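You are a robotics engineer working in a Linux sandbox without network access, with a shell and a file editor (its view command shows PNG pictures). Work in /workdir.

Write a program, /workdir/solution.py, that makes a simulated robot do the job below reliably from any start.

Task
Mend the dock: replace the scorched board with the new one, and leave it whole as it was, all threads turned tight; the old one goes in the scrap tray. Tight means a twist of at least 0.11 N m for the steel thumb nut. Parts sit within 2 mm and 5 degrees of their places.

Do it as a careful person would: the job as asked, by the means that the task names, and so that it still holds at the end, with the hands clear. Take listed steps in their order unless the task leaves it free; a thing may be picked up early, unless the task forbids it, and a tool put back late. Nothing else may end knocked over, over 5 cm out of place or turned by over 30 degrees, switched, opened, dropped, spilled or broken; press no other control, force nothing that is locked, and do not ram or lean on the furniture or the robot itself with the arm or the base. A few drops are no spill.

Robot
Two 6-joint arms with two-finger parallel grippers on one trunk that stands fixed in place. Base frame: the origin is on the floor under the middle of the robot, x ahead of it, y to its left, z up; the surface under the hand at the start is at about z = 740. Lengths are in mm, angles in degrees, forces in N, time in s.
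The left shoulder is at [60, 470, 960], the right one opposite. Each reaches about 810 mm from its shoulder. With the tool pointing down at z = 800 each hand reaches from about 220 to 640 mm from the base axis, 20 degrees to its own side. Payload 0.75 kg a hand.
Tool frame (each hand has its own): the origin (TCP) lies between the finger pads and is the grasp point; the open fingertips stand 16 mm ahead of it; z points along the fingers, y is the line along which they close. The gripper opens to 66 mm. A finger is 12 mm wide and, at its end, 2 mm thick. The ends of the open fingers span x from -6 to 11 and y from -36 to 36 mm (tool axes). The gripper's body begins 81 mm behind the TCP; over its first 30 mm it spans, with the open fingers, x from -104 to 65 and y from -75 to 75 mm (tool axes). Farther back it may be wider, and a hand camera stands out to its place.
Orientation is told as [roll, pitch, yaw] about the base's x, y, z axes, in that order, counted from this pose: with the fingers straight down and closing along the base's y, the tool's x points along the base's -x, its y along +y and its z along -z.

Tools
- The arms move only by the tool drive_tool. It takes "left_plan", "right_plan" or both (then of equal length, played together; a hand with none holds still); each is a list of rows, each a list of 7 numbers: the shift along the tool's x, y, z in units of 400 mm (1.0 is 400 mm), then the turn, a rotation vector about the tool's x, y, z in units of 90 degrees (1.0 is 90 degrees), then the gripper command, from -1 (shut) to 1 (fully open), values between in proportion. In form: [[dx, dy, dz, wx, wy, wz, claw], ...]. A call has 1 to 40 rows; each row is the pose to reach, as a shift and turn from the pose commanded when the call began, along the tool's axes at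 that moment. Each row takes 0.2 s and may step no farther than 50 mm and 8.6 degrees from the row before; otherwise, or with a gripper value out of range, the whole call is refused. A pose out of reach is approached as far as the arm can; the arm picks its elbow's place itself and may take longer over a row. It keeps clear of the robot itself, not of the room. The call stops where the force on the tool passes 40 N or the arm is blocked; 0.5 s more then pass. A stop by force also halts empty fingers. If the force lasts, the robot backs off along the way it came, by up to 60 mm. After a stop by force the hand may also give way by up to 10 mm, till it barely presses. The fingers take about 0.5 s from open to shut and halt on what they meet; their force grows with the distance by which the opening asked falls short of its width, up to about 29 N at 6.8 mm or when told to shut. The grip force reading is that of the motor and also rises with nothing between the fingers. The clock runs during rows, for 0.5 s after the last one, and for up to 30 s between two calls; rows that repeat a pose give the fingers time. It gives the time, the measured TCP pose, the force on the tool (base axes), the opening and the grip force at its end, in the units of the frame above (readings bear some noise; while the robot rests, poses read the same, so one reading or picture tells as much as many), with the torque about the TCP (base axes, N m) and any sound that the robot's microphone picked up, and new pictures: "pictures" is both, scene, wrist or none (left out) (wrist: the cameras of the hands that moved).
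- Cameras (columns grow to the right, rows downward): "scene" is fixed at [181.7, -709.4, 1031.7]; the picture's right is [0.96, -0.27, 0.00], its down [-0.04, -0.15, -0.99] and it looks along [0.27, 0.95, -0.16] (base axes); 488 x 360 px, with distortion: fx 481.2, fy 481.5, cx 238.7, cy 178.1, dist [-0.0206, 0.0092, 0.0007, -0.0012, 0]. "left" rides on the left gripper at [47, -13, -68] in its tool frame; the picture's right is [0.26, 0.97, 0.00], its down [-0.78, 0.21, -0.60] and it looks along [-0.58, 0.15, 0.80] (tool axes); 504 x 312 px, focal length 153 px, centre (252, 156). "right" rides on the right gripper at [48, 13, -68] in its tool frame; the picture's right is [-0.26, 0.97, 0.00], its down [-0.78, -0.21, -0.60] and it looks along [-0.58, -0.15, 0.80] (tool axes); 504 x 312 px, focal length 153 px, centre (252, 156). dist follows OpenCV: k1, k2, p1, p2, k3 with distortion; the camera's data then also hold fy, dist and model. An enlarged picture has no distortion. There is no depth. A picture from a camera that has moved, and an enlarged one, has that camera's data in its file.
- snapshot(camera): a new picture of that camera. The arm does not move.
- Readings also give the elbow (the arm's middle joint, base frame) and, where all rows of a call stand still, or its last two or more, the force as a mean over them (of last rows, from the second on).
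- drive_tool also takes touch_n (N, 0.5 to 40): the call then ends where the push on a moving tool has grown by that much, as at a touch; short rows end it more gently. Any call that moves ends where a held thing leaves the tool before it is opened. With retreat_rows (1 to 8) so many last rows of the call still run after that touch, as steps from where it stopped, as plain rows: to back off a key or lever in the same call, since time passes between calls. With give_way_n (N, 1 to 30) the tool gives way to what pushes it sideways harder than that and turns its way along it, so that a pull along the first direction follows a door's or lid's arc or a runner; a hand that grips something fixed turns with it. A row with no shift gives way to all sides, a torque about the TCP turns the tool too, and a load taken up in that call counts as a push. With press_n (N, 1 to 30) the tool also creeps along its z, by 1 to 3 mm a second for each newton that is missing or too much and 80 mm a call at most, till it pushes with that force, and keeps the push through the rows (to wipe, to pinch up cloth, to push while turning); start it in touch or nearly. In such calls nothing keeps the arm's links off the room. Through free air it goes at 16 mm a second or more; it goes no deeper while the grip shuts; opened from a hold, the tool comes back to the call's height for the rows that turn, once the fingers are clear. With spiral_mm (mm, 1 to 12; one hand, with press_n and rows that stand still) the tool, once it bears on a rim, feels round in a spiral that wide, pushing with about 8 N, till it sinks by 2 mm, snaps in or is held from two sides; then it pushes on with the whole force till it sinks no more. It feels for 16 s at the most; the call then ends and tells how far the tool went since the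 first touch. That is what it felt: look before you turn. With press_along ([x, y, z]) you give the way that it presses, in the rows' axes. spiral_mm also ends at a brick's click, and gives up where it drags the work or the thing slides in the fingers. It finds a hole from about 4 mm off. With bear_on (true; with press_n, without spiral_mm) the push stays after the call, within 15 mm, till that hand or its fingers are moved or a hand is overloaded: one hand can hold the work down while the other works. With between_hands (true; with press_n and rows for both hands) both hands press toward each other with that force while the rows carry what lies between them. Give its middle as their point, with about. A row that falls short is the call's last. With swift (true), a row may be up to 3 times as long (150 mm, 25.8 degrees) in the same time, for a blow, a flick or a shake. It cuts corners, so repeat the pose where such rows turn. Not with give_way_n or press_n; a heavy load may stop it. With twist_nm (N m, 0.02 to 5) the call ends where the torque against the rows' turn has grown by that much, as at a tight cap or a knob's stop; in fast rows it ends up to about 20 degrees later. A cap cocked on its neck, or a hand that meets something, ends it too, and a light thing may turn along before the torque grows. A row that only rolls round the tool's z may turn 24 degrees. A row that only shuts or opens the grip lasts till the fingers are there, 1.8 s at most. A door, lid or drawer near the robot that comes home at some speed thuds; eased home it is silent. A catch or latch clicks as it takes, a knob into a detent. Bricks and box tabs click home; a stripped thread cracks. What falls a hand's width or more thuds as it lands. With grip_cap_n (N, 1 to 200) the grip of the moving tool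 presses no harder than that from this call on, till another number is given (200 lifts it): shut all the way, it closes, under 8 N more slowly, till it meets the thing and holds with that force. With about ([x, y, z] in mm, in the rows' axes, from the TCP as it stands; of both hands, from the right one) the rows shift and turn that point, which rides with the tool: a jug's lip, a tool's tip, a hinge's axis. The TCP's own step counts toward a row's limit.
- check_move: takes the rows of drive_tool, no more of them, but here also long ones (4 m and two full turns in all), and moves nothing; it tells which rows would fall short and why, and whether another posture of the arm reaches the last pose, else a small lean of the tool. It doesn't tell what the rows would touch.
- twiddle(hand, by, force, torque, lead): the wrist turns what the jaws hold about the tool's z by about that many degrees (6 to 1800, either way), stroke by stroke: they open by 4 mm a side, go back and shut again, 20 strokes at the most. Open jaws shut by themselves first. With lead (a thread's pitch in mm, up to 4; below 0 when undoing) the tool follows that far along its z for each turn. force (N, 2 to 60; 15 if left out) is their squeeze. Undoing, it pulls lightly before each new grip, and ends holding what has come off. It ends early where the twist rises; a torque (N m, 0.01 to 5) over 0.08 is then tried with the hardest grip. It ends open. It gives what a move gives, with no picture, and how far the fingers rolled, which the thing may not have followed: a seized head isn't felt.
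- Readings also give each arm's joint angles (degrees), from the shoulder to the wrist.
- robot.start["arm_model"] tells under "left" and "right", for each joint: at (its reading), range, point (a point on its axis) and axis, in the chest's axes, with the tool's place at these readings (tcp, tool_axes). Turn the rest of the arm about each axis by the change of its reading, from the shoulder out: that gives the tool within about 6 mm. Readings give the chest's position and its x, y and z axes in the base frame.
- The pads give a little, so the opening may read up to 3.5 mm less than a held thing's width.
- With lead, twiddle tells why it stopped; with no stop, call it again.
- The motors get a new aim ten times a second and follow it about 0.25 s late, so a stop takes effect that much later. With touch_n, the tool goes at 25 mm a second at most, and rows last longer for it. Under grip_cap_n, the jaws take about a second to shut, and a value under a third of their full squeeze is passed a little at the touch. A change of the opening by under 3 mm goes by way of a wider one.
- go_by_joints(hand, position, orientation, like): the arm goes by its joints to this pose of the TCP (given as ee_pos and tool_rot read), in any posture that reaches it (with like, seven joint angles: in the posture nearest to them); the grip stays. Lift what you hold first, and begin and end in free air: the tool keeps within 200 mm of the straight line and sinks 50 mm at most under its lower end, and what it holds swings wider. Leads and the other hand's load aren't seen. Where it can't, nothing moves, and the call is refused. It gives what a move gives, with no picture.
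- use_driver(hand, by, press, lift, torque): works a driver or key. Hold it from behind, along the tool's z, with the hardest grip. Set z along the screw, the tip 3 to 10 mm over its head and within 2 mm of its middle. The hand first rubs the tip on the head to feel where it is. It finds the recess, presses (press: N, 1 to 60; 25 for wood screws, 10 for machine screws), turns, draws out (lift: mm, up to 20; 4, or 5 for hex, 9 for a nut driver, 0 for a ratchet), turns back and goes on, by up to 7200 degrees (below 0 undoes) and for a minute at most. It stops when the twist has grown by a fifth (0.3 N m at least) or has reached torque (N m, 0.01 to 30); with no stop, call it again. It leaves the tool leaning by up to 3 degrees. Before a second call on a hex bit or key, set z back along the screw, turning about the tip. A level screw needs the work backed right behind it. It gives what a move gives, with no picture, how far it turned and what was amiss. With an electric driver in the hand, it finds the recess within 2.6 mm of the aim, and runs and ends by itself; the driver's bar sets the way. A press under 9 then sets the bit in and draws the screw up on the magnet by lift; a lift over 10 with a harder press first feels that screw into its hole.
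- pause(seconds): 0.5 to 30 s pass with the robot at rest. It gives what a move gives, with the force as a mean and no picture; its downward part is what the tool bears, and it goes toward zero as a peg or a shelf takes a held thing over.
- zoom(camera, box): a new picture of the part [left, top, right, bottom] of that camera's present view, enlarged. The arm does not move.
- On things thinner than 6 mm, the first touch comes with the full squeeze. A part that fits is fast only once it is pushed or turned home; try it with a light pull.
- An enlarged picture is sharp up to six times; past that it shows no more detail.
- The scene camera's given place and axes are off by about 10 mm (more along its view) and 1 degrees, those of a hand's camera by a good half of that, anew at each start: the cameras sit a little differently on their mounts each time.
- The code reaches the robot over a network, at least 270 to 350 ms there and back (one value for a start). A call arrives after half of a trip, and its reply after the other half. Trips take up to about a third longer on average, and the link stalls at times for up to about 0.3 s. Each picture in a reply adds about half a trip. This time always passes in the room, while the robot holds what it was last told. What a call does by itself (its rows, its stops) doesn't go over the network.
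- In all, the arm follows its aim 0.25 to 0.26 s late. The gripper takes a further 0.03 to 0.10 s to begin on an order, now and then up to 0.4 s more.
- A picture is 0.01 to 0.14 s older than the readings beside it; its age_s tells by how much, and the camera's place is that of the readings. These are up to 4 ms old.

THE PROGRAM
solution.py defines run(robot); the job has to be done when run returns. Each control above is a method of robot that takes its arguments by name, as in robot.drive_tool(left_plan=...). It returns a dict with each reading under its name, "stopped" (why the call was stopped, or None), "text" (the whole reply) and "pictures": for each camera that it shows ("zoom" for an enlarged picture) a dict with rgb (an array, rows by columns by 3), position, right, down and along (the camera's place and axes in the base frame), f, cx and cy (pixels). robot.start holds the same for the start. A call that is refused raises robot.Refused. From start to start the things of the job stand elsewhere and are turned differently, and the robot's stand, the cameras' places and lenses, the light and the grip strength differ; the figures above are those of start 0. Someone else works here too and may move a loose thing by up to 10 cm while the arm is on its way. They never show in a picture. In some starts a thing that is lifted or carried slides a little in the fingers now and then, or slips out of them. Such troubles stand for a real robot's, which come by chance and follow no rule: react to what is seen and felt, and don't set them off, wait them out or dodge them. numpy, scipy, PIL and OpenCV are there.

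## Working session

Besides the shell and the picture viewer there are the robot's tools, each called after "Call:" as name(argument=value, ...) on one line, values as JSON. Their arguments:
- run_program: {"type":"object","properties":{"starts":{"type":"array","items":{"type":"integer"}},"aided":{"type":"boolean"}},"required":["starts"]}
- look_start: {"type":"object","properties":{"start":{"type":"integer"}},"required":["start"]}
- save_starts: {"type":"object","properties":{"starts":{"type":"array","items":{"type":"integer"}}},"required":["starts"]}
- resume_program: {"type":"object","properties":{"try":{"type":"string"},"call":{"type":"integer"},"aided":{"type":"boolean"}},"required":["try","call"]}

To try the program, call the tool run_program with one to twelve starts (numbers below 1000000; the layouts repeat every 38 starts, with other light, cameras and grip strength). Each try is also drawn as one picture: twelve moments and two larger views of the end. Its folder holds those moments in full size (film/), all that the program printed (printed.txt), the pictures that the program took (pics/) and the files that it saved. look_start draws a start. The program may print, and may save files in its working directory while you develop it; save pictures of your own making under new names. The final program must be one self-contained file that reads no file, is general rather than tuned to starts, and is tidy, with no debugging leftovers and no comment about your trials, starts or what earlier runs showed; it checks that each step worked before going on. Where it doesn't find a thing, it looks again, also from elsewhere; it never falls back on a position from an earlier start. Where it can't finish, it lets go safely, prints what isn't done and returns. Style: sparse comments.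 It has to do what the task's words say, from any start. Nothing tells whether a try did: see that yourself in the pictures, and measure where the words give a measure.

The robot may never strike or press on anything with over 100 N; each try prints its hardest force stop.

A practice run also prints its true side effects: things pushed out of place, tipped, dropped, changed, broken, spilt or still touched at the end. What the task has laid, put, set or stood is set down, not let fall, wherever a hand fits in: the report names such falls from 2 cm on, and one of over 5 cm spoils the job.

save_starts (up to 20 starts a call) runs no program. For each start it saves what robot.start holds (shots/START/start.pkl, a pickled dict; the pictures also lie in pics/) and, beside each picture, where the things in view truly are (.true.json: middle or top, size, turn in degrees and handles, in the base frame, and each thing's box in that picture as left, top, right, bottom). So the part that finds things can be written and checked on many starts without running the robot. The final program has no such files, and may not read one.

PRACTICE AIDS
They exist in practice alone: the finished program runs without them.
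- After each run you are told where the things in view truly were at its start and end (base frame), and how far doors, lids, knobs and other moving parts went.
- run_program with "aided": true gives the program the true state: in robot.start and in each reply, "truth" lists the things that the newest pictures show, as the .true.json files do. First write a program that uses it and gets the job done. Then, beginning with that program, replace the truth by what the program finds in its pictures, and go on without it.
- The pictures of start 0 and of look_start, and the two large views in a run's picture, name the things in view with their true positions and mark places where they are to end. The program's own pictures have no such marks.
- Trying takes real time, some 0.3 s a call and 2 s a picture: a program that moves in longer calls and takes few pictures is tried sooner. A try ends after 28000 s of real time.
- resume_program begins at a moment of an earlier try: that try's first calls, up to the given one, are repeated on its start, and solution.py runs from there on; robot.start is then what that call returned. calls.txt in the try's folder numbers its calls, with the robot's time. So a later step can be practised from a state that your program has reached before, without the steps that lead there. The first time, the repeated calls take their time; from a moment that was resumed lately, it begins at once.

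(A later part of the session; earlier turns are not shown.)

```bash
cd /workdir/dev; cat arm.py geo.py
```

```text
from models import *  #DEV
# ---------------------------------------------------------------- one arm and its camera

LOG = []  #DEV
LINK, WRIST, REACH, TRUNK_FRONT = 302.9, 200.0, 586.0, 182.0
BULK = np.array([(x, y, -90) for x in (-25, 25) for y in (-76, 76)] + [(60, 0, -100), (60, 0, -74)], float)


class Failure(Exception):
    """A step did not work."""


class Chain:
    """The six joints of an arm, in the frame of its readings."""

    def __init__(self, start, name):
        model, used = start["arm_model"][name], [0, 1, 3, 4, 5, 6]
        self.home = np.array(model["at"])[used]
        self.points = np.array(model["point"])[used] + start["chest position"]
        self.axes = unit(np.array(model["axis"])[used])
        self.tool = pose(np.add(model["tcp"], start["chest position"]),
                         Rotation.from_matrix(np.transpose(model["tool_axes"])).as_matrix())

    def links(self, q):
        T = [np.eye(4)]
        for R, point in zip(rot(self.axes * (q - self.home)[:, None]), self.points):
            T.append(T[-1] @ pose(point - R @ point, R))
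        return T

    def forward(self, q):
        return self.links(q)[-1] @ self.tool

    def jacobian(self, q, point):
        links = self.links(q)
        axes = np.array([L[:3, :3] @ a for L, a in zip(links, self.axes)])
        levers = point - np.array([apply(L, p) for L, p in zip(links, self.points)])
        return np.vstack([np.radians(np.cross(axes, levers)).T, axes.T])

    def solve(self, T, q):
        for _ in range(60):
            here = self.forward(q)
            miss = np.r_[T[:3, 3] - here[:3, 3], rotvec(T @ inv(here))]
            if np.abs(miss).max() < 1e-3 and q[2] > 15 and q[4] > 5:
                return np.r_[q[:5], np.clip(wrap(q[5]), -173, 173)]
            step = np.linalg.lstsq(self.jacobian(q, here[:3, 3]), miss, rcond=None)[0]
            q = q + step / max(1.0, np.abs(step).max() / 20)
        raise Failure("a pose is out of reach")


class Arm:
    """Poses are the readings, corrected by what the hand's camera has seen of level things."""

    def __init__(self, robot, name):
        self.robot, self.name, self.reply = robot, name, robot.start
        self.side = 1 if name == "left" else -1
        self.chain = Chain(robot.start, name)
        self.shoulder = self.chain.points[1]
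        self.reading, self.offset, self.skew, self.corrections = self.read(), np.zeros(3), np.eye(3), {}
        self.goal, self.opening = self.reading, 66.0
        self.command, self.wanted, self.way, self.lag = self.joints, self.joints, np.zeros(6), np.zeros(6)
        self.adrift = True
        picture = robot.start["pictures"][name]
        self.mount = self.given_mount = inv(self.reading) @ camera_pose(picture)
        self.lens, self.tint = View(picture, self.mount), None
        self.load, self.held = None, None

    def get(self, key):
        return np.array(self.reply[f"{self.name}_{key}"], float)

    def read(self):
        R = Rotation.from_euler("xyz", self.get("tool_rot"), degrees=True).as_matrix()
        return pose(self.get("ee_pos"), R @ DOWN)

    @property
    def joints(self):
        return self.chain.solve(self.reading, np.delete(self.get("joint angles"), 2))

    @property
    def T(self):
        return self.as_true(self.reading)

    @property
    def gap(self):
        return float(self.get("finger_gap"))

    def as_true(self, T):
        return pose(T[:3, 3] + self.offset, self.skew @ T[:3, :3])

    def as_read(self, T):
        return pose(T[:3, 3] - self.offset, self.skew.T @ T[:3, :3])

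    def adopt(self, offset, skew):
        goal = self.as_read(self.goal)
        self.offset, self.skew = offset, skew
        self.goal = self.as_true(goal)

    def correct(self, T):
        """Take T as the hand's true pose now."""
        self.adopt((T - self.reading)[:3, 3], T[:3, :3] @ self.reading[:3, :3].T)

    def bearing(self, T):
        away = T[..., :3, 3] - self.offset - self.shoulder
        return np.degrees(np.arctan2(away[..., 1], away[..., 0]))

    def strain(self, T, slack=0.0):
        """How awkward these poses are for the arm; infinite where it cannot take them."""
        closing, along = T[..., :3, 1] @ self.skew, T[..., :3, 2] @ self.skew
        wrist = T[..., :3, 3] - self.offset - WRIST * along - self.shoulder
        reach, across = norm(wrist), unit(np.cross(Z, wrist))
        bend = np.sqrt(np.maximum(LINK ** 2 - reach ** 2 / 4, 0))[..., None]
        hinge = np.cross(unit(wrist / 2 + bend * np.cross(across, unit(wrist))), along)
        roll = np.degrees(np.arccos(np.clip((unit(hinge) * closing).sum(-1), -1, 1)))
        room = (self.skew[:, 0] @ T[..., :3, :3] @ BULK.T).min(-1) + T[..., 0, 3] - self.offset[0] - TRUNK_FRONT
        able = (reach < REACH + slack) & (reach > 200) & (room > -slack)
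        able &= ((hinge * across).sum(-1) > 0.3) & (roll < 165 + slack)
        return np.where(able, ramp(reach, 520, REACH) ** 2 + ramp(room, 40, 0) / 2 + reach / 1000 + roll / 400, np.inf)

    def call(self, control, **arguments):
        try:
            self.reply = getattr(self.robot, control)(**arguments)
        except self.robot.Refused as refusal:
            self.start_afresh()
            raise Failure(f"a move of the {self.name} arm was refused ({refusal})")
        self.reading = self.read()
        log_call(self, control, arguments)  #DEV

    def start_afresh(self):
        self.goal, self.wanted, self.way, self.lag = self.T, self.joints, np.zeros(6), np.zeros(6)
        self.command, self.adrift = self.wanted + self.lead(self.wanted), True

    def anchor(self):
        """Make the commanded pose known, by an absolute move to where the hand is."""
        self.start_afresh()
        T = self.chain.forward(self.command)
        angles = Rotation.from_matrix(T[:3, :3] @ DOWN).as_euler("xyz", degrees=True)
        self.call("go_by_joints", hand=self.name, position=T[:3, 3].tolist(), orientation=angles.tolist(),
                  like=np.insert(self.command, 2, 0).tolist())
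        self.adrift = False

    def lead(self, q):
        """How far the joints' commands must run ahead to make up for weight and friction."""
        load = norm((apply(self.chain.forward(q), -WRIST * Z) - self.shoulder)[:2]) / 500
        return self.lag + (0, -1.09 * load, -0.5, 0, 0, 0) + self.way * (0.1, 0.84 * load, 0.28, 0.1, 0.12, 0.25)

    def play(self, legs, **options):
        """Go through legs (joints, opening or None, rows at least); True if the twist asked for ended them."""
        path = []
        for end, opening, least in legs:
            self.opening = self.opening if opening is None else opening
            change = end - self.wanted
            n = int(np.ceil(max(least, np.abs(change[[0, 3, 4, 5]]).sum() / 23, np.abs(change[:5]).max() / 5)))
            for k in range(1, n + 1):
                self.way = np.clip(self.way + change / n / (0.4, 0.25, 0.6, 1, 1, 1), -1, 1)
                q = self.wanted + change * k / n
                path.append((q + self.lead(q), self.opening))
            self.wanted = end
        for k in range(0, len(path), 40):
            part, origin = path[k:k + 40], inv(self.chain.forward(self.command))
            steps = [(origin @ self.chain.forward(q), opening) for q, opening in part]
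            rows = [[float(v) for v in (*d[:3, 3] / 400, *rotvec(d) / 90, np.clip(opening / 33 - 1, -1, 1))]
                    for d, opening in steps]
            self.command = part[-1][0]
            self.call("drive_tool", **{f"{self.name}_plan": rows}, swift=True, **options)
            if self.reply["stopped"] or "out of reach" in self.reply["text"]:
                self.start_afresh()
                if "twist_nm" in options and "torque" in str(self.reply["stopped"]):
                    return True
                raise Failure(f"the {self.name} arm fell short ({self.reply['stopped']})")
        return False

    def follow(self, legs, opening=None, **options):
        """Go through legs (pose, mm a row)."""
        q, here, plan = self.wanted, self.goal, []
        for T, step in legs:
            q = self.chain.solve(self.as_read(T), q)
            plan.append((q, opening, max(1.0, norm(T[:3, 3] - here[:3, 3]) / step)))
            here = T
        self.goal = here
        return self.play(plan, **options)

    def move(self, T, step=30.0, opening=None):
        self.follow([(T, step)], opening)

    def grip(self, opening, **options):
        self.play([(self.wanted, opening, 2)], **options)

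    def arc(self, T, point, angles, plumb):
        """Poses turned round a point of the hand by waist and wrist alone, about the plumb line or the hand's axis."""
        T, used = self.as_read(T), [0, 3, 5]
        middle, pivot = self.chain.solve(T, self.wanted), apply(T, point)
        J = self.chain.jacobian(middle, pivot)
        rates = np.linalg.lstsq(np.vstack([J[:3], self.skew @ J[3:]])[:, used], np.r_[0, 0, 0, Z], rcond=None)[0]
        for angle in angles:
            q = middle.copy()
            q[used] += angle * (rates if plumb else self.side * Z)
            q[[0, 4]] += np.linalg.solve(J[:2, [0, 4]], (pivot - apply(self.chain.forward(q), point))[:2])
            yield self.as_true(self.chain.forward(q))

    def error(self, points=TIP * Z):
        return apply(self.goal, points) - apply(self.T, points)

    def trim(self, sideways=0.5, height=0.5):
        """Make up for part of the present error with the waist, the shoulder and the wrist."""
        used = [0, 1, 4, 5]
        J = self.chain.jacobian(self.wanted, apply(self.reading, TIP * Z))[np.ix_([0, 1, 2, 5], used)]
        miss = np.r_[self.error(), rotvec(self.goal @ inv(self.T))[2]] * (sideways, sideways, height, sideways)
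        self.lag[used] = np.clip(self.lag[used] + np.linalg.solve(J, miss), -2.5, 2.5)

    def settle(self, within, points=TIP * Z, height=np.inf):
        """Nudge the hand till these points of it are that near to their goal, sideways and in height."""
        for _ in range(12):
            error = self.error()
            level = abs(error[2]) < height
            if level and norm(self.error(points)[..., :2]).max() < within:
                return
            self.trim(min(0.5, 0.8 / norm(error[:2])), 0.0 if level else 0.35)
            self.way[1] = -0.1 if level else -0.7 * np.sign(error[2])
            self.play([(self.wanted, None, 1)])
        if norm(self.error(points)[..., :2]).max() > within + 2 or abs(self.error()[2]) > height + 2:
            raise Failure(f"something holds the {self.name} hand off its place")

    def descend(self, poses):
        """Go slowly through these poses, making up for part of the error before each."""
        for T in poses:
            self.trim(0.35, 0.5)
            self.move(T, 3.0)

    def lower(self, T, heights):
        """Go down through these heights over T till something bears the hand; True if it does."""
        free, force = -np.inf, np.inf
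        for height in heights:
            free, force = max(free, min(self.error()[2], 1)), min(force, self.get("contact_force")[2])
            self.move(shifted(T, height * Z), 1.0)
            short = free - self.error()[2]
            if short > 3.5 or short > 1.2 and self.get("contact_force")[2] > max(5, force + 3):
                return True
        return False

    def drag(self, way, length):
        """Swing the hand from the wrist, this far along what bears it or till it sinks; True if it does."""
        start, top = self.goal, self.T[2, 3]
        for _ in range(int(length) + 5):
            self.move(turned(self.goal, np.degrees(np.cross(way, Z)) / WRIST, apply(self.goal, -WRIST * Z)), 0.5)
            if self.T[2, 3] < top - 1.2:
                return True
            if (self.T - start)[:3, 3] @ way > length:
                break
            self.goal = shifted(self.goal, -max(0.0, self.error()[2] + 2.2) * Z)
        return False

    def draw_up(self, by):
        """Raise the hand in short steps, keeping it right over the place where it is."""
        top, stray = self.T[2, 3] + by, self.error() * (1, 1, 0)
        self.trim(1.0, 0.0)
        self.goal = shifted(self.goal, -stray)
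        for _ in range(int(by) + 4):
            if self.T[2, 3] < top:
                self.trim(0.6, 0.0)
                self.move(shifted(self.goal, 2 * Z), 1.0)

    def lift(self, top, beyond=0.8):
        """Raise the hand till it truly is at this height."""
        for _ in range(5):
            if self.T[2, 3] < top:
                self.move(shifted(self.goal, (top - self.T[2, 3] + beyond) * Z), 1.2 + beyond)

    def ease(self, by):
        """Stop pushing: take this much of the error off the goal."""
        self.goal = shifted(self.goal, -by)
        self.wanted, self.way[1] = self.chain.solve(self.as_read(self.goal), self.wanted), 0.0
        self.play([(self.wanted, None, 1)])

    def bodies(self, T, opening=None):
        hand = [(fingers(opening or self.gap), T)]
        return hand + [(self.load.shape, T @ self.held)] if self.load else hand

    def vantage(self, points, near, opening=None):
        """The pose, level with the one given, from which the camera best sees these points."""
        steps = np.arange(-200, 201, 20)
        shifts = np.array([(x, y, 0) for x in steps for y in steps], float)
        shifts = shifts[np.isfinite(self.strain(np.array([shifted(near, d) for d in shifts]), 8))]
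        if not len(shifts):
            raise Failure(f"the {self.name} hand cannot get near enough to look")
        self.lens.cam = near @ self.mount
        pixels = self.lens.project(points - shifts[:, None]).reshape(-1, 2)
        shown = self.lens.inside(pixels, 4)
        shown[shown] = np.isinf(self.lens.cast(self.bodies(near, opening), pixels[shown])[0])
        return shifted(near, shifts[np.argmax(shown.reshape(len(shifts), -1).mean(1) - norm(shifts) / 400)])

    def shoot(self, points=None, margin=8.0):
        """A picture of these points, enlarged as far as they allow."""
        self.lens.cam = self.T @ self.mount
        size = self.lens.size.astype(float)
        low, high = np.zeros(2), size
        if points is not None:
            pixels = self.lens.project(points)
            low, high = np.clip(pixels.min(0) - margin, 0, size), np.clip(pixels.max(0) + margin, 0, size)
        half = size / 2 * np.clip(((high - low) / size).max(), 1 / 6, 1)
        middle = np.clip((low + high) / 2, half, size - half)
        reply = self.robot.zoom(camera=self.name, box=[float(v) for v in (*(middle - half), *(middle + half))])
        picture = reply["pictures"]["zoom"]
        self.reading = camera_pose(picture) @ inv(self.given_mount)
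        log_zoom(self, reply)  #DEV
        detail = 0 if points is None else picture["f"] / norm(np.mean(points, axis=0) - self.lens.cam[:3, 3])
        return View(picture, self.T @ self.mount, self.tint, 2 if detail > 4.5 and np.ptp(points, axis=0).max() < 30 else 1)

    def see(self, shape, T, doubt, others=(), view=None, spread=None, in_hand=False):
        """Fit a body that should lie near T."""
        if view is None:
            scale = self.lens.f / norm(apply(T, shape.middle) - (self.T @ self.mount)[:3, 3])
            view = self.shoot(apply(T, shape.points), 3 + 1.3 * scale * doubt[0])
        hand = self.bodies(self.T)
        if in_hand:
            T = hand.pop()[1]
        found = Fitter([view], [shape], T, [*hand, *others], doubt).best(spread)
        note(self, shape, T, doubt, [*hand[1:], *others], spread, found)  #DEV
        return found

    def calibrate(self):
        """Find how the camera sits on the hand, from the outline of the fingers at two openings."""
        views, shapes = [], []
        for opening in (34, 62):
            self.grip(opening)
            views.append(self.shoot(apply(self.T, [(4, -38, 30), (4, 38, 30), (-5, 0, -15)]), 14))
            views[-1].cam = self.mount
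            shapes.append(fingers(self.gap))
        best = Fit(np.eye(4))
        for start in np.vstack([np.zeros(3), 6 * np.eye(3), -6 * np.eye(3)]):
            found = Fitter(views, shapes, pose(start), (), (7, 7, 7, 0.5, 0.5, 0.5), self.mount[:3, 3]).best()
            best = max(best, found, key=lambda f: f.merit)
            if best.merit > 0.85:
                break
        print("    mount", best.score, best.support, best.T[:3, 3], rotvec(best.T))  #DEV
        if best.merit > 0.6:
            self.mount, self.tint = inv(best.T) @ self.mount, views[-1].tint
        return best.merit > 0.85
from collections import namedtuple
from contextlib import suppress

import cv2
import numpy as np
from scipy.ndimage import gaussian_filter1d
from scipy.signal import fftconvolve
from scipy.spatial.transform import Rotation

# ---------------------------------------------------------------- poses (4 x 4, mm and degrees)

X, Y, Z = np.eye(3)
DOWN = np.diag([-1.0, 1.0, -1.0])


def rot(vector):
    return Rotation.from_rotvec(np.asarray(vector, float), degrees=True).as_matrix()


def rotvec(R):
    return Rotation.from_matrix(R[:3, :3]).as_rotvec(degrees=True)


def pose(p=(0, 0, 0), R=None):
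    T = np.eye(4)
    T[:3, 3] = p
    if R is not None:
        T[:3, :3] = R[:3, :3]
    return T


def inv(T):
    return pose(-T[:3, :3].T @ T[:3, 3], T[:3, :3].T)


def apply(T, points):
    return np.asarray(points, float) @ T[:3, :3].T + T[:3, 3]


def shifted(T, d):
    return pose(T[:3, 3] + d, T)


def turned(T, vector, about):
    R = rot(vector)
    return pose(about - R @ about, R) @ T


def yaw_of(T):
    return np.degrees(np.arctan2(T[..., 1, 0] - T[..., 0, 1], T[..., 0, 0] + T[..., 1, 1]))


def tilt_of(T):
    return np.degrees(np.arccos(np.clip(T[2, 2], -1, 1)))


def flat(x, y, z, yaw=0.0):
    x, y, z, yaw = np.broadcast_arrays(x, y, z, np.radians(yaw))
    c, s, nil = np.cos(yaw), np.sin(yaw), 0 * yaw
    rows = [c, -s, nil, x, s, c, nil, y, nil, nil, nil + 1, z, nil, nil, nil, nil + 1]
    return np.stack(rows, axis=-1).reshape(*yaw.shape, 4, 4)


def norm(v):
    return np.linalg.norm(v, axis=-1)


def unit(v):
    return v / np.maximum(norm(v), 1e-9)[..., None]


def wrap(angle, period=360.0):
    return (angle + period / 2) % period - period / 2


def ramp(v, low, high):
    return np.clip((v - low) / (high - low), 0, 1)
```

```bash
cd /workdir/dev; cat devlib.py devrun.py build.py; cat ../tmp/o.sh ../tmp/c.sh ../tmp/ed.py
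```

```text
from scene import *  #DEV
import pickle,base64
np.set_printoptions(precision=2,suppress=True,linewidth=200)
KEYS='offset skew goal opening lag command wanted way mount tint adrift reading held'.split()
TRUTH=[[]]
class Shim:
    def __init__(s,robot,start): s.robot,s.start=robot,start
    def __getattr__(s,k): return getattr(s.robot,k)
def log_call(self,control,arguments):
    r=self.reply
    LOG.append((control,self.name,{k:v for k,v in arguments.items() if "plan" not in k},{k:v for k,v in r.items() if k!="pictures"},self.T,self.goal,dict(wanted=self.wanted,command=self.command,way=self.way.copy(),lag=self.lag.copy(),reading=self.reading)))
    if r.get('truth'): TRUTH[0]=r['truth']
    extra=[l.replace('; the commanded pose is now the measured one','') for l in r["text"].split("\n") if not l.startswith(("left_","right_","chest","time")) and "joints allow" not in l]
    f=lambda v:'('+' '.join('%.1f'%x for x in v)+')'
    say(f"  [{len(LOG)}] {r['time']} {self.name[0]}",f(apply(self.T,TIP*Z)),"e"+f(-self.error()),f(rotvec(self.T@inv(self.goal))),"F"+f(self.get("contact_force")),"Tz",self.get("wrist_torque")[2],"q7",self.get("joint angles")[6],"gap",self.gap,*extra)
def log_zoom(self,reply):
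    if reply.get('truth'): TRUTH[0]=reply['truth']
    p=dict(reply['pictures']['zoom']); p['rgb']=cv2.imencode('.png',np.ascontiguousarray(p['rgb']))[1]
    LOG.append(("zoom",self.name,p,dict(mount=self.mount,gap=self.gap,tint=self.tint,truth=reply.get("truth"),reading=self.reading,fits=[]),self.T,self.goal))
_out=[]
def say(*a):
    if not _out: _out.append(open('trace.txt','w'))
    _print(*a,file=_out[0],flush=True)
_print=print
def print(*a):
    say(*a)
    if not str(a[0]).startswith('  '): _print(*a)
def restore(robot,cls):
    if not STATE: return cls(robot),0
    st=pickle.loads(base64.b64decode(STATE))
    j=cls(Shim(robot,st['start'])); LOG.extend([('old',)]*st['n'])
    for x,d in zip(j.arms,st['arms']): x.__dict__.update(d)
    for x,d in zip(j.parts,st['parts']): x.__dict__.update(d)
    for x in j.arms: x.corrections={j.parts[k]:v for k,v in x.corrections.items()}; x.load=x.load and j.parts[x.load]
    j.arm=j.arms[st['arm']]; j.free=st['free']; j.berth,j.stop=st.get('berth',(None,None))
    return j,st['step']+('berth' not in st)
def save(j,step):
    robot=j.arms[0].robot
    start={k:v for k,v in robot.start.items() if k!='pictures'}; start['pictures']={k:{**robot.start['pictures'][k],'rgb':np.zeros((312,504,3),np.uint8)} for k in ('left','right')}
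    pickle.dump(dict(n=len(LOG),step=step,start=start,arm=j.arms.index(j.arm),free=j.free,berth=(j.berth,j.stop),parts=[{k:getattr(p,k) for k in ('T','seat','fitted')} for p in j.parts],
        arms=[{**{k:getattr(x,k) for k in KEYS},'corrections':{j.parts.index(k):v for k,v in x.corrections.items()},'load':x.load and j.parts.index(x.load),'reply':{k:v for k,v in x.reply.items() if k!='pictures'}} for x in j.arms]),open(f'state_{len(LOG)}.pkl','wb')); say('STATE',len(LOG),step,j.arm.reply['time']); tr()
def dump(): pickle.dump(LOG,open('log.pkl','wb'))
def shape_name(s):
    return next((k for k,v in globals().items() if v is s),'?')
def note(arm,shape,T,doubt,others,spread,found):
    l=next(l for l in LOG[::-1] if l[0]=='zoom')
    l[3]['fits'].append(dict(shape=shape_name(shape),T=T,doubt=doubt,spread=spread,gain=found.matches[0][0].view.gain if found.matches else 1,others=[(shape_name(s),t) for s,t in others],found=found.T,score=found.score,support=found.support))
    f=lambda v:'('+' '.join('%.1f'%x for x in v)+')'
    say(f"    <{len(LOG)}> {shape_name(shape)} {found.score:.2f} {found.support:.2f} at",f(found.T[:3,3]),'%.1f tilt %.1f'%(yaw_of(found.T),tilt_of(found.T)),'moved',f((found.T-T)[:3,3]),f(rotvec(found.T@inv(T))))
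def tr():
    if TRUTH[0]: say('      TRUE',*['%s(%d %d %d;%d,%s)'%(t['name'].replace('dock ','')[:3],*t['centre'],t['yaw'],t.get('tilt')) for t in TRUTH[0] if 'centre' in t and any(n in t['name'] for n in ('nut','board','tray','base','cover'))])
def run(robot):
    job, done = restore(robot, Job)
    try:
        for name, step in job.steps()[done:]:
            job.done = done
            say("STEP", name)
            step()
            done += 1
            save(job, done)
    except Failure as failure:
        print("FAILED", name, failure)
    finally:
        dump()
    job.stand_clear()
    dump()
import sys,re,base64
final='--final' in sys.argv
state=[a[8:] for a in sys.argv if a.startswith('--state=')]
mods=[a for a in sys.argv[1:] if not a.startswith('--')]
out=''
for m in ['geo','shape','vis','models','arm','scene']+mods:
    t=''
    for l in open(f'/workdir/dev/{m}.py'):
        if '#DEV' in l and (final or re.match(r'from \w+ import \*',l)): continue
        t+=l
    out+=t.strip('\n')+'\n\n\n'
if state: out+='STATE=%r\n'%base64.b64encode(open(state[0],'rb').read())
elif not final: out+='STATE=None\n'
compile(out,'solution.py','exec')
open('/workdir/solution.py','w').write(out.rstrip('\n')+'\n')
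#!/bin/bash
# overview of runs
for r in "$@"; do echo "== $r"; grep "STATE\|gauge\|risen\|Trying\|rests at\|touch at\|drags\|FAILED" /workdir/runs/$r/trace.txt | sed 's/^ *//; s/\(\.[0-9][0-9]\)[0-9]*/\1/g; s/; the commanded pose is now the measured one//; s/\[0\. 0\. 0\.\]//; s/, /,/g; s/  */ /g' | cut -c1-110 | tr '\n' '|' | sed 's/STATE \([0-9]*\) \([0-9]*\) \([0-9.]*\)|/ S\1:\2 t\3\n/g'; echo; done
#!/bin/bash
# c.sh RUN from to  (call numbers)
awk -v a=$2 -v b=$3 '{ if (match($0,/^ *[\[<][0-9]+/)) { s=substr($0,RSTART,RLENGTH); gsub(/[^0-9]/,"",s); n=s+0 } if (n>=a && n<=b) print }' /workdir/runs/$1/trace.txt | sed 's/ ([-0-9. ]*) F/ F/; s/^ *//; s/scr([^)]*)//g; s/the torque grew by the amount asked/TWIST/; s/ (left hand)//; s/ (right hand)//' | cut -c1-${4:-150}
def sub(path,*pairs):
    path='/workdir/dev/'+path+'.py'
    t=open(path).read()
    for a,b in pairs:
        assert t.count(a)==1,(path,a,t.count(a))
        t=t.replace(a,b)
    open(path,'w').write(t)
def method(path,name,text):
    """replace a whole def"""
    import re
    path='/workdir/dev/'+path+'.py'
    t=open(path).read()+'\n\n    def END'
    m=list(re.finditer(r'(?ms)^    def %s\(.*?(?=\n+(?:    def |    @|class |def |# -))'%name,t)); assert len(m)==1,(name,len(m))
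    a,b=m[0].span()
    t=t[:a]+text.strip('\n')+t[b:] if text else t[:a].rstrip('\n')+t[b:]
    open(path,'w').write(t[:-len('\n\n    def END')])
```

```bash
cd /workdir/dev; python3 build.py devlib job devrun; wc -l ../solution.py
```

```text
1800 ../solution.py
```

Call:
run_program(starts=[194,196,208,210,211,213,215,217,218,219,220,221], aided=true)

```text
start 194: the program ran to its end; ended at 1233 s after 798 calls; force stops 0; side effects: none; picture: runs/057_start194/film.png
truly, at the start (base frame, mm): new board middle [394.0, -53.0, 748.0], turned 132.0 degrees; dock cover middle [430.0, 95.0, 768.0], turned -90.0 degrees; steel thumb nut middle [430.0, 150.0, 784.0], turned -90.0 degrees; steel thumb nut middle [430.0, 45.0, 784.0], turned -90.0 degrees; scrap tray top [563.0, 113.0, 744.0], turned -104.0 degrees; dock base middle [430.0, 95.0, 766.0], turned -90.0 degrees; scrap tray middle [563.0, 113.0, 750.0], turned -104.0 degrees
truly, at the end (base frame, mm): new board middle [430.0, 95.0, 765.0], turned -90.0 degrees; dock cover middle [429.0, 94.0, 768.0], turned -91.0 degrees; steel thumb nut middle [431.0, 150.0, 784.0], turned -69.0 degrees; steel thumb nut middle [429.0, 45.0, 784.0], turned -79.0 degrees; scorched board middle [566.0, 116.0, 752.0], turned -93.0 degrees; scrap tray top [563.0, 113.0, 744.0], turned -104.0 degrees; middle frame middle [540.0, -430.0, 751.0], turned -92.0 degrees; dock base middle [430.0, 95.0, 766.0], turned -91.0 degrees; back shell middle [545.0, -650.0, 763.0], turned -90.0 degrees
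Trying again: the new board was not where it had been.
A thumb nut is down and has borne 0.21 N m.
A thumb nut is down and has borne 0.21 N m.

start 196: the program ran to its end; ended at 1316 s after 842 calls; force stops 0; side effects: none; picture: runs/057_start196/film.png
truly, at the start (base frame, mm): new board middle [472.0, -143.0, 748.0], turned 161.0 degrees; dock cover middle [430.0, 45.0, 768.0], turned -90.0 degrees; steel thumb nut middle [430.0, 100.0, 784.0], turned -90.0 degrees; steel thumb nut middle [430.0, -5.0, 784.0], turned -90.0 degrees; scrap tray top [563.0, 112.0, 744.0], turned -87.0 degrees; dock base middle [430.0, 45.0, 766.0], turned -90.0 degrees; scrap tray middle [563.0, 112.0, 750.0], turned -87.0 degrees
truly, at the end (base frame, mm): new board middle [430.0, 45.0, 765.0], turned -90.0 degrees; dock cover middle [429.0, 45.0, 768.0], turned -91.0 degrees; steel thumb nut middle [431.0, 100.0, 784.0], turned -132.0 degrees; steel thumb nut middle [429.0, -5.0, 784.0], turned -68.0 degrees; scorched board middle [563.0, 115.0, 752.0], turned -87.0 degrees; scrap tray top [563.0, 112.0, 744.0], turned -87.0 degrees; middle frame middle [540.0, -480.0, 751.0], turned -92.0 degrees; dock base middle [430.0, 45.0, 766.0], turned -91.0 degrees
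A thumb nut is down and has borne 0.13 N m.
A thumb nut is down and has borne 0.13 N m.

start 208: the program ran to its end; ended at 1236 s after 777 calls; force stops 0; side effects: none; picture: runs/057_start208/film.png
truly, at the start (base frame, mm): new board middle [294.0, 60.0, 748.0], turned 27.0 degrees; dock cover middle [430.0, 95.0, 768.0], turned -90.0 degrees; steel thumb nut middle [430.0, 150.0, 784.0], turned -90.0 degrees; steel thumb nut middle [430.0, 45.0, 784.0], turned -90.0 degrees; scrap tray top [580.0, 149.0, 744.0], turned -106.0 degrees; dock base middle [430.0, 95.0, 766.0], turned -90.0 degrees; scrap tray middle [580.0, 149.0, 750.0], turned -106.0 degrees
truly, at the end (base frame, mm): new board middle [430.0, 96.0, 765.0], turned -91.0 degrees; dock cover middle [430.0, 95.0, 768.0], turned -91.0 degrees; steel thumb nut middle [431.0, 150.0, 784.0], turned -67.0 degrees; steel thumb nut middle [430.0, 45.0, 784.0], turned -80.0 degrees; scorched board middle [581.0, 152.0, 752.0], turned -96.0 degrees; scrap tray top [580.0, 149.0, 744.0], turned -106.0 degrees; middle frame middle [540.0, -430.0, 751.0], turned -92.0 degrees; dock base middle [430.0, 95.0, 766.0], turned -91.0 degrees; back shell middle [545.0, -650.0, 763.0], turned -90.0 degrees
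A thumb nut is down and has borne 0.21 N m.
A thumb nut is down and has borne 0.21 N m.

start 210: the program ran to its end; ended at 1284 s after 874 calls; force stops 0; side effects: none; picture: runs/057_start210/film.png
truly, at the start (base frame, mm): new board middle [280.0, 61.0, 748.0], turned 120.0 degrees; dock cover middle [430.0, 45.0, 768.0], turned -90.0 degrees; steel thumb nut middle [430.0, 100.0, 784.0], turned -90.0 degrees; steel thumb nut middle [430.0, -5.0, 784.0], turned -90.0 degrees; scrap tray top [561.0, 200.0, 744.0], turned -90.0 degrees; dock base middle [430.0, 45.0, 766.0], turned -90.0 degrees; scrap tray middle [561.0, 200.0, 750.0], turned -90.0 degrees
truly, at the end (base frame, mm): new board middle [430.0, 46.0, 765.0], turned -90.0 degrees; dock cover middle [430.0, 45.0, 768.0], turned -90.0 degrees; steel thumb nut middle [430.0, 101.0, 784.0], turned -78.0 degrees; steel thumb nut middle [430.0, -4.0, 784.0], turned -102.0 degrees; scorched board middle [563.0, 199.0, 752.0], turned -90.0 degrees; scrap tray top [561.0, 200.0, 744.0], turned -90.0 degrees; middle frame middle [540.0, -480.0, 751.0], turned -92.0 degrees; scrap tray middle [561.0, 200.0, 750.0], turned -90.0 degrees; dock base middle [430.0, 46.0, 766.0], turned -90.0 degrees
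A thumb nut is down and has borne 0.13 N m.
Trying again: the thumb nut was not where it had been.
A thumb nut is down and has borne 0.13 N m.

start 211: the program ran to its end; ended at 1248 s after 829 calls; force stops 0; side effects: none; picture: runs/057_start211/film.png
truly, at the start (base frame, mm): new board middle [380.0, 70.0, 748.0], turned -63.0 degrees; dock cover middle [480.0, 95.0, 768.0], turned -90.0 degrees; steel thumb nut middle [480.0, 150.0, 784.0], turned -90.0 degrees; steel thumb nut middle [480.0, 45.0, 784.0], turned -90.0 degrees; scrap tray top [530.0, 233.0, 744.0], turned -11.0 degrees; dock base middle [480.0, 95.0, 766.0], turned -90.0 degrees; scrap tray middle [530.0, 233.0, 750.0], turned -11.0 degrees
truly, at the end (base frame, mm): new board middle [480.0, 95.0, 765.0], turned -91.0 degrees; dock cover middle [480.0, 94.0, 768.0], turned -90.0 degrees; steel thumb nut middle [481.0, 150.0, 784.0], turned -80.0 degrees; steel thumb nut middle [480.0, 45.0, 784.0], turned -76.0 degrees; scorched board middle [530.0, 233.0, 752.0], turned -11.0 degrees; scrap tray top [530.0, 233.0, 744.0], turned -11.0 degrees; scrap tray middle [530.0, 233.0, 750.0], turned -11.0 degrees; middle frame middle [590.0, -430.0, 751.0], turned -92.0 degrees; dock base middle [480.0, 95.0, 766.0], turned -91.0 degrees
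A thumb nut is down and has borne 0.13 N m.
A thumb nut is down and has borne 0.13 N m.

start 213: the program ran to its end; ended at 1318 s after 862 calls; force stops 0; side effects: none; picture: runs/057_start213/film.png
truly, at the start (base frame, mm): new board middle [334.0, -82.0, 748.0], turned -73.0 degrees; dock cover middle [380.0, 95.0, 768.0], turned -90.0 degrees; steel thumb nut middle [380.0, 150.0, 784.0], turned -90.0 degrees; steel thumb nut middle [380.0, 45.0, 784.0], turned -90.0 degrees; scrap tray top [505.0, 134.0, 744.0], turned -99.0 degrees; dock base middle [380.0, 95.0, 766.0], turned -90.0 degrees; scrap tray middle [505.0, 134.0, 750.0], turned -99.0 degrees; dock leaflet middle [705.0, 15.0, 873.0], turned -98.0 degrees
truly, at the end (base frame, mm): dock cover middle [380.0, 94.0, 768.0], turned -90.0 degrees; steel thumb nut middle [381.0, 150.0, 784.0], turned -72.0 degrees; steel thumb nut middle [380.0, 45.0, 784.0], turned -82.0 degrees; scorched board middle [504.0, 134.0, 752.0], turned -99.0 degrees; scrap tray top [505.0, 134.0, 744.0], turned -99.0 degrees; middle frame middle [490.0, -430.0, 751.0], turned -92.0 degrees; dock base middle [380.0, 95.0, 766.0], turned -90.0 degrees; back shell middle [495.0, -650.0, 763.0], turned -90.0 degrees; screen unit middle [620.0, -440.0, 746.0], turned -88.0 degrees; scrap tray middle [505.0, 134.0, 750.0], turned -99.0 degrees
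Trying again: the new board was not where it had been.
A thumb nut is down and has borne 0.13 N m.
A thumb nut is down and has borne 0.13 N m.

start 215: the program ran to its end; ended at 797 s after 504 calls; force stops 0; side effects: none; picture: runs/057_start215/film.png
truly, at the start (base frame, mm): new board middle [279.0, -122.0, 748.0], turned 178.0 degrees; dock cover middle [430.0, 45.0, 768.0], turned -90.0 degrees; steel thumb nut middle [430.0, 100.0, 784.0], turned -90.0 degrees; steel thumb nut middle [430.0, -5.0, 784.0], turned -90.0 degrees; scrap tray top [549.0, 170.0, 744.0], turned -88.0 degrees; dock base middle [430.0, 45.0, 766.0], turned -90.0 degrees; scrap tray middle [549.0, 170.0, 750.0], turned -88.0 degrees
truly, at the end (base frame, mm): new board middle [279.0, -122.0, 748.0], turned 178.0 degrees; dock cover middle [295.0, 75.0, 756.0], turned -92.0 degrees; steel thumb nut middle [377.0, 204.0, 745.0], turned -41.0 degrees; steel thumb nut middle [392.0, -115.0, 745.0], turned -43.0 degrees; scorched board middle [550.0, 171.0, 752.0], turned -88.0 degrees; scrap tray top [549.0, 170.0, 744.0], turned -88.0 degrees; middle frame middle [540.0, -480.0, 751.0], turned -92.0 degrees; scrap tray middle [549.0, 170.0, 750.0], turned -88.0 degrees
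Trying again: the right arm fell short (None).
Trying again: the right arm fell short (None).
Trying again: the right arm fell short (None).
Trying again: the right arm fell short (None).
Trying again: the right arm fell short (None).
Trying again: the right arm fell short (None).
Trying again: the right arm fell short (None).
Trying again: the right arm fell short (None).
FAILED fit the new board too many tries with the new board failed

start 217: the program ran to its end; ended at 1686 s after 1117 calls; force stops 0; side effects: none; picture: runs/057_start217/film.png
truly, at the start (base frame, mm): new board middle [336.0, -56.0, 748.0], turned -68.0 degrees; dock cover middle [380.0, 145.0, 768.0], turned -90.0 degrees; steel thumb nut middle [380.0, 200.0, 784.0], turned -90.0 degrees; steel thumb nut middle [380.0, 95.0, 784.0], turned -90.0 degrees; scrap tray top [397.0, 295.0, 744.0], turned 153.0 degrees; dock base middle [380.0, 145.0, 766.0], turned -90.0 degrees; scrap tray middle [397.0, 295.0, 750.0], turned 153.0 degrees; dock leaflet middle [670.0, 139.0, 873.0], turned -88.0 degrees
truly, at the end (base frame, mm): new board middle [380.0, 145.0, 765.0], turned -91.0 degrees; dock cover middle [379.0, 144.0, 768.0], turned -91.0 degrees; steel thumb nut middle [380.0, 200.0, 784.0], turned -87.0 degrees; steel thumb nut middle [379.0, 95.0, 784.0], turned -84.0 degrees; scorched board middle [400.0, 293.0, 752.0], turned -27.0 degrees; scrap tray top [397.0, 294.0, 744.0], turned 153.0 degrees; scrap tray middle [397.0, 294.0, 750.0], turned 153.0 degrees; middle frame middle [490.0, -380.0, 751.0], turned -92.0 degrees; dock base middle [380.0, 145.0, 766.0], turned -91.0 degrees; back shell middle [495.0, -600.0, 763.0], turned -90.0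 degrees; screen unit middle [620.0, -390.0, 746.0], turned -88.0 degrees
Trying again: a thumb nut would not run down its thread.
Trying again: a thumb nut would not run down its thread.
A thumb nut is down and has borne 0.21 N m.
A thumb nut is down and has borne 0.13 N m.

start 218: the program ran to its end; ended at 1277 s after 834 calls; force stops 0; side effects: none; picture: runs/057_start218/film.png
truly, at the start (base frame, mm): new board middle [370.0, -113.0, 748.0], turned -116.0 degrees; dock cover middle [480.0, 95.0, 768.0], turned -90.0 degrees; steel thumb nut middle [480.0, 150.0, 784.0], turned -90.0 degrees; steel thumb nut middle [480.0, 45.0, 784.0], turned -90.0 degrees; scrap tray top [588.0, 205.0, 744.0], turned -86.0 degrees; dock base middle [480.0, 95.0, 766.0], turned -90.0 degrees; scrap tray middle [588.0, 205.0, 750.0], turned -86.0 degrees
truly, at the end (base frame, mm): new board middle [480.0, 95.0, 765.0], turned -91.0 degrees; dock cover middle [481.0, 94.0, 768.0], turned -91.0 degrees; steel thumb nut middle [481.0, 150.0, 784.0], turned -70.0 degrees; steel thumb nut middle [480.0, 45.0, 784.0], turned -75.0 degrees; scorched board middle [589.0, 207.0, 752.0], turned -87.0 degrees; scrap tray top [588.0, 205.0, 744.0], turned -86.0 degrees; middle frame middle [590.0, -430.0, 751.0], turned -92.0 degrees; dock base middle [480.0, 95.0, 766.0], turned -91.0 degrees; scrap tray middle [588.0, 205.0, 750.0], turned -86.0 degrees
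A thumb nut is down and has borne 0.21 N m.
A thumb nut is down and has borne 0.21 N m.

start 219: the program ran to its end; ended at 1374 s after 885 calls; force stops 0; side effects: none; picture: runs/057_start219/film.png
truly, at the start (base frame, mm): new board middle [466.0, -72.0, 748.0], turned 69.0 degrees; dock cover middle [430.0, 95.0, 768.0], turned -90.0 degrees; steel thumb nut middle [430.0, 150.0, 784.0], turned -90.0 degrees; steel thumb nut middle [430.0, 45.0, 784.0], turned -90.0 degrees; scrap tray top [536.0, 231.0, 744.0], turned -76.0 degrees; scrap tray middle [536.0, 231.0, 750.0], turned -76.0 degrees; dock base middle [430.0, 95.0, 766.0], turned -90.0 degrees; dock leaflet middle [727.0, 74.0, 873.0], turned -96.0 degrees
truly, at the end (base frame, mm): new board middle [430.0, 95.0, 765.0], turned -91.0 degrees; dock cover middle [429.0, 95.0, 768.0], turned -91.0 degrees; steel thumb nut middle [431.0, 150.0, 784.0], turned -66.0 degrees; steel thumb nut middle [429.0, 45.0, 784.0], turned -29.0 degrees; scorched board middle [535.0, 231.0, 752.0], turned -76.0 degrees; scrap tray top [536.0, 231.0, 744.0], turned -76.0 degrees; middle frame middle [540.0, -430.0, 751.0], turned -92.0 degrees; scrap tray middle [536.0, 231.0, 750.0], turned -76.0 degrees; dock base middle [430.0, 95.0, 766.0], turned -91.0 degrees; back shell middle [545.0, -650.0, 763.0], turned -90.0 degrees
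A thumb nut is down and has borne 0.13 N m.
A thumb nut is down and has borne 0.13 N m.

start 220: the program ran to its end; ended at 1302 s after 845 calls; force stops 0; side effects: none; picture: runs/057_start220/film.png
truly, at the start (base frame, mm): new board middle [298.0, 9.0, 748.0], turned 144.0 degrees; dock cover middle [430.0, 95.0, 768.0], turned -90.0 degrees; steel thumb nut middle [430.0, 150.0, 784.0], turned -90.0 degrees; steel thumb nut middle [430.0, 45.0, 784.0], turned -90.0 degrees; scrap tray top [578.0, 234.0, 744.0], turned -76.0 degrees; scrap tray middle [578.0, 234.0, 750.0], turned -76.0 degrees; dock base middle [430.0, 95.0, 766.0], turned -90.0 degrees; dock leaflet middle [762.0, 86.0, 873.0], turned -85.0 degrees
truly, at the end (base frame, mm): dock cover middle [429.0, 94.0, 768.0], turned -90.0 degrees; steel thumb nut middle [431.0, 150.0, 784.0], turned -70.0 degrees; steel thumb nut middle [429.0, 45.0, 784.0], turned -79.0 degrees; scorched board middle [579.0, 234.0, 752.0], turned -76.0 degrees; scrap tray top [578.0, 234.0, 744.0], turned -76.0 degrees; middle frame middle [540.0, -430.0, 751.0], turned -92.0 degrees; dock base middle [430.0, 95.0, 766.0], turned -91.0 degrees; scrap tray middle [578.0, 234.0, 750.0], turned -76.0 degrees; back shell middle [545.0, -650.0, 763.0], turned -90.0 degrees
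A thumb nut is down and has borne 0.21 N m.
A thumb nut is down and has borne 0.13 N m.

start 221: the program ran to its end; ended at 1375 s after 859 calls; force stops 0; side effects: none; picture: runs/057_start221/film.png
truly, at the start (base frame, mm): new board middle [359.0, -12.0, 748.0], turned 113.0 degrees; dock cover middle [480.0, 45.0, 768.0], turned -90.0 degrees; steel thumb nut middle [480.0, 100.0, 784.0], turned -90.0 degrees; steel thumb nut middle [480.0, -5.0, 784.0], turned -90.0 degrees; scrap tray top [589.0, 198.0, 744.0], turned -85.0 degrees; dock base middle [480.0, 45.0, 766.0], turned -90.0 degrees; scrap tray middle [589.0, 198.0, 750.0], turned -85.0 degrees
truly, at the end (base frame, mm): new board middle [480.0, 45.0, 765.0], turned -90.0 degrees; dock cover middle [479.0, 45.0, 768.0], turned -91.0 degrees; steel thumb nut middle [480.0, 100.0, 784.0], turned -74.0 degrees; steel thumb nut middle [479.0, -5.0, 784.0], turned -71.0 degrees; scorched board middle [588.0, 199.0, 752.0], turned -85.0 degrees; scrap tray top [589.0, 198.0, 744.0], turned -85.0 degrees; middle frame middle [590.0, -480.0, 751.0], turned -92.0 degrees; scrap tray middle [589.0, 198.0, 750.0], turned -85.0 degrees
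A thumb nut is down and has borne 0.21 N m.
A thumb nut is down and has borne 0.21 N m.
```

```bash
cd /workdir; tmp/o.sh 057_start215 057_start217; grep -n "out of reach\|Trying" runs/057_start215/trace.txt | head -20
```

```text
== 057_start215
 S56:1 t81.6
 S56:2 t81.6
gauge 0.1 of 0.0|gauge 4.6 of 4.7|risen 166 0|touch at 4.1| S193:3 t309.2
gauge 0.2 of 0.0|gauge 4.8 of 4.7|risen 188 6|touch at 1.7| S327:4 t535.7
touch at 0.0| S367:5 t593.2
drags 0.85 0.79 0.68|drags 0.82 0.56 8.68|touch at 8.6| S408:6 t649.9
Trying again: the right arm fell short (None).| S414:6 t665.6
Trying again: the right arm fell short (None).| S425:6 t681.9
Trying again: the right arm fell short (None).| S436:6 t698.3
Trying again: the right arm fell short (None).| S450:6 t717.9
Trying again: the right arm fell short (None).| S464:6 t737.4
Trying again: the right arm fell short (None).| S475:6 t753.8
Trying again: the right arm fell short (None).| S486:6 t769.7
Trying again: the right arm fell short (None).| S500:6 t788.7
FAILED fit the new board too many tries with the new board failed|
== 057_start217
 S54:1 t72.2
 S54:2 t72.2
gauge 0.2 of 0.0|gauge 4.3 of 4.7|risen 146 9|touch at 0.2| S187:3 t286.1
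gauge 0.7 of 0.0|gauge 5.8 of 4.7|risen 145 0|touch at 3.6| S318:4 t496.1
touch at 0.1| S358:5 t552.0
drags 0.83 0.87 1.02|drags 0.84 0.51 9.41|touch at 0.5| S399:6 t605.9
rests at [[-0.5,-1.4,0.3],[-0.4,-1.4,-0.1]]| S439:7 t661.4
rests at [[1.7,-4.1,11.9],[1.2,-4.1,12.6]]|rests at [[1.2,-0.8,1.1],[0.5,-0.8,1.6]]| S505:8 t746.8
rests at [[-0.1,0.6,1.2]]|gauge 4.7 of 4.8|gauge 1.2 of 0.0|gauge 1.5 of 0.0|gauge 1.2 of 0.0|Trying again: a thumb nut would not run down its thread.| S692:8 t1045.1
gauge 1.3 of 0.9|gauge 1.4 of 0.0|gauge 1.3 of 0.0|gauge 1.3 of 0.0|Trying again: a thumb nut would not run down its thread.| S804:8 t1221.5
gauge 0.8 of 1.0|gauge 1.3 of 0.0|gauge 0.6 of 0.0|gauge 1.3 of 0.0|gauge 0.1 of 0.0| S944:9 t1423.1
rests at [[1.1,-3.7,4.1]]|rests at [[0.9,0.3,-0.2]]|gauge 4.8 of 4.8|gauge -0.1 of 0.0|gauge 0.0 of 0.0| S1115:10 t1680.6

482:  [414] 665.6 r (276.4 -115.5 769.9) e(0.7 0.2 2.9) (0.1 -0.0 -0.3) F(-0.2 -2.5 0.8) Tz 0.07 q7 -81.6 gap 31.7 right hand out of reach, approached as far as the arm can: row 10 (row 10: the arm would meet the robot's body; short by 4.0 mm and 0.0 degrees)
483:Trying again: the right arm fell short (None).
498:  [425] 681.9 r (275.5 -116.8 761.9) e(0.7 0.2 3.1) (0.2 -0.0 -0.2) F(0.3 0.1 1.6) Tz -0.05 q7 -88.6 gap 31.7 right hand out of reach, approached as far as the arm can: row 2 (row 2: the arm would meet the robot's body; short by 3.0 mm and 0.0 degrees)
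499:Trying again: the right arm fell short (None).
514:  [436] 698.3 r (275.1 -116.2 762.9) e(0.1 0.8 4.0) (0.1 0.1 -0.2) F(-1.0 0.8 3.1) Tz -0.02 q7 -88.9 gap 31.7 right hand out of reach, approached as far as the arm can: row 2 (row 2: the arm would meet the robot's body; short by 3.0 mm and 0.0 degrees)
515:Trying again: the right arm fell short (None).
533:  [450] 717.9 r (274.7 -117.0 760.3) e(-0.3 -0.2 11.4) (-0.0 0.1 -0.2) F(-0.3 -1.3 1.8) Tz -0.01 q7 -88.9 gap 31.7 right hand out of reach, approached as far as the arm can: row 1 (row 1: the arm would meet the robot's body; short by 4.0 mm and 0.0 degrees)
534:Trying again: the right arm fell short (None).
552:  [464] 737.4 r (275.2 -116.3 761.6) e(0.4 0.7 12.7) (0.3 -0.1 0.0) F(-0.4 1.2 1.9) Tz -0.1 q7 -88.7 gap 31.7 right hand out of reach, approached as far as the arm can: row 1 (row 1: the arm would meet the robot's body; short by 5.0 mm and 0.0 degrees)
553:Trying again: the right arm fell short (None).
568:  [475] 753.8 r (275.5 -117.4 761.9) e(0.6 -0.2 3.1) (-0.2 0.1 -0.3) F(0.6 -0.7 1.7) Tz -0.07 q7 -89.0 gap 31.7 right hand out of reach, approached as far as the arm can: row 2 (row 2: the arm would meet the robot's body; short by 3.0 mm and 0.0 degrees)
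569:Trying again: the right arm fell short (None).
584:  [486] 769.7 r (275.7 -117.1 762.1) e(1.1 -0.2 3.3) (0.0 -0.2 -0.4) F(0.5 1.1 2.7) Tz -0.07 q7 -88.3 gap 31.7 right hand out of reach, approached as far as the arm can: row 2 (row 2: the arm would meet the robot's body; short by 4.0 mm and 0.0 degrees)
585:Trying again: the right arm fell short (None).
603:  [500] 788.7 r (274.8 -116.1 761.0) e(0.0 0.6 12.1) (0.2 0.0 0.0) F(0.7 0.0 1.6) Tz -0.07 q7 -88.8 gap 31.7 right hand out of reach, approached as far as the arm can: row 1 (row 1: the arm would meet the robot's body; short by 5.0 mm and 0.0 degrees)
604:Trying again: the right arm fell short (None).
```

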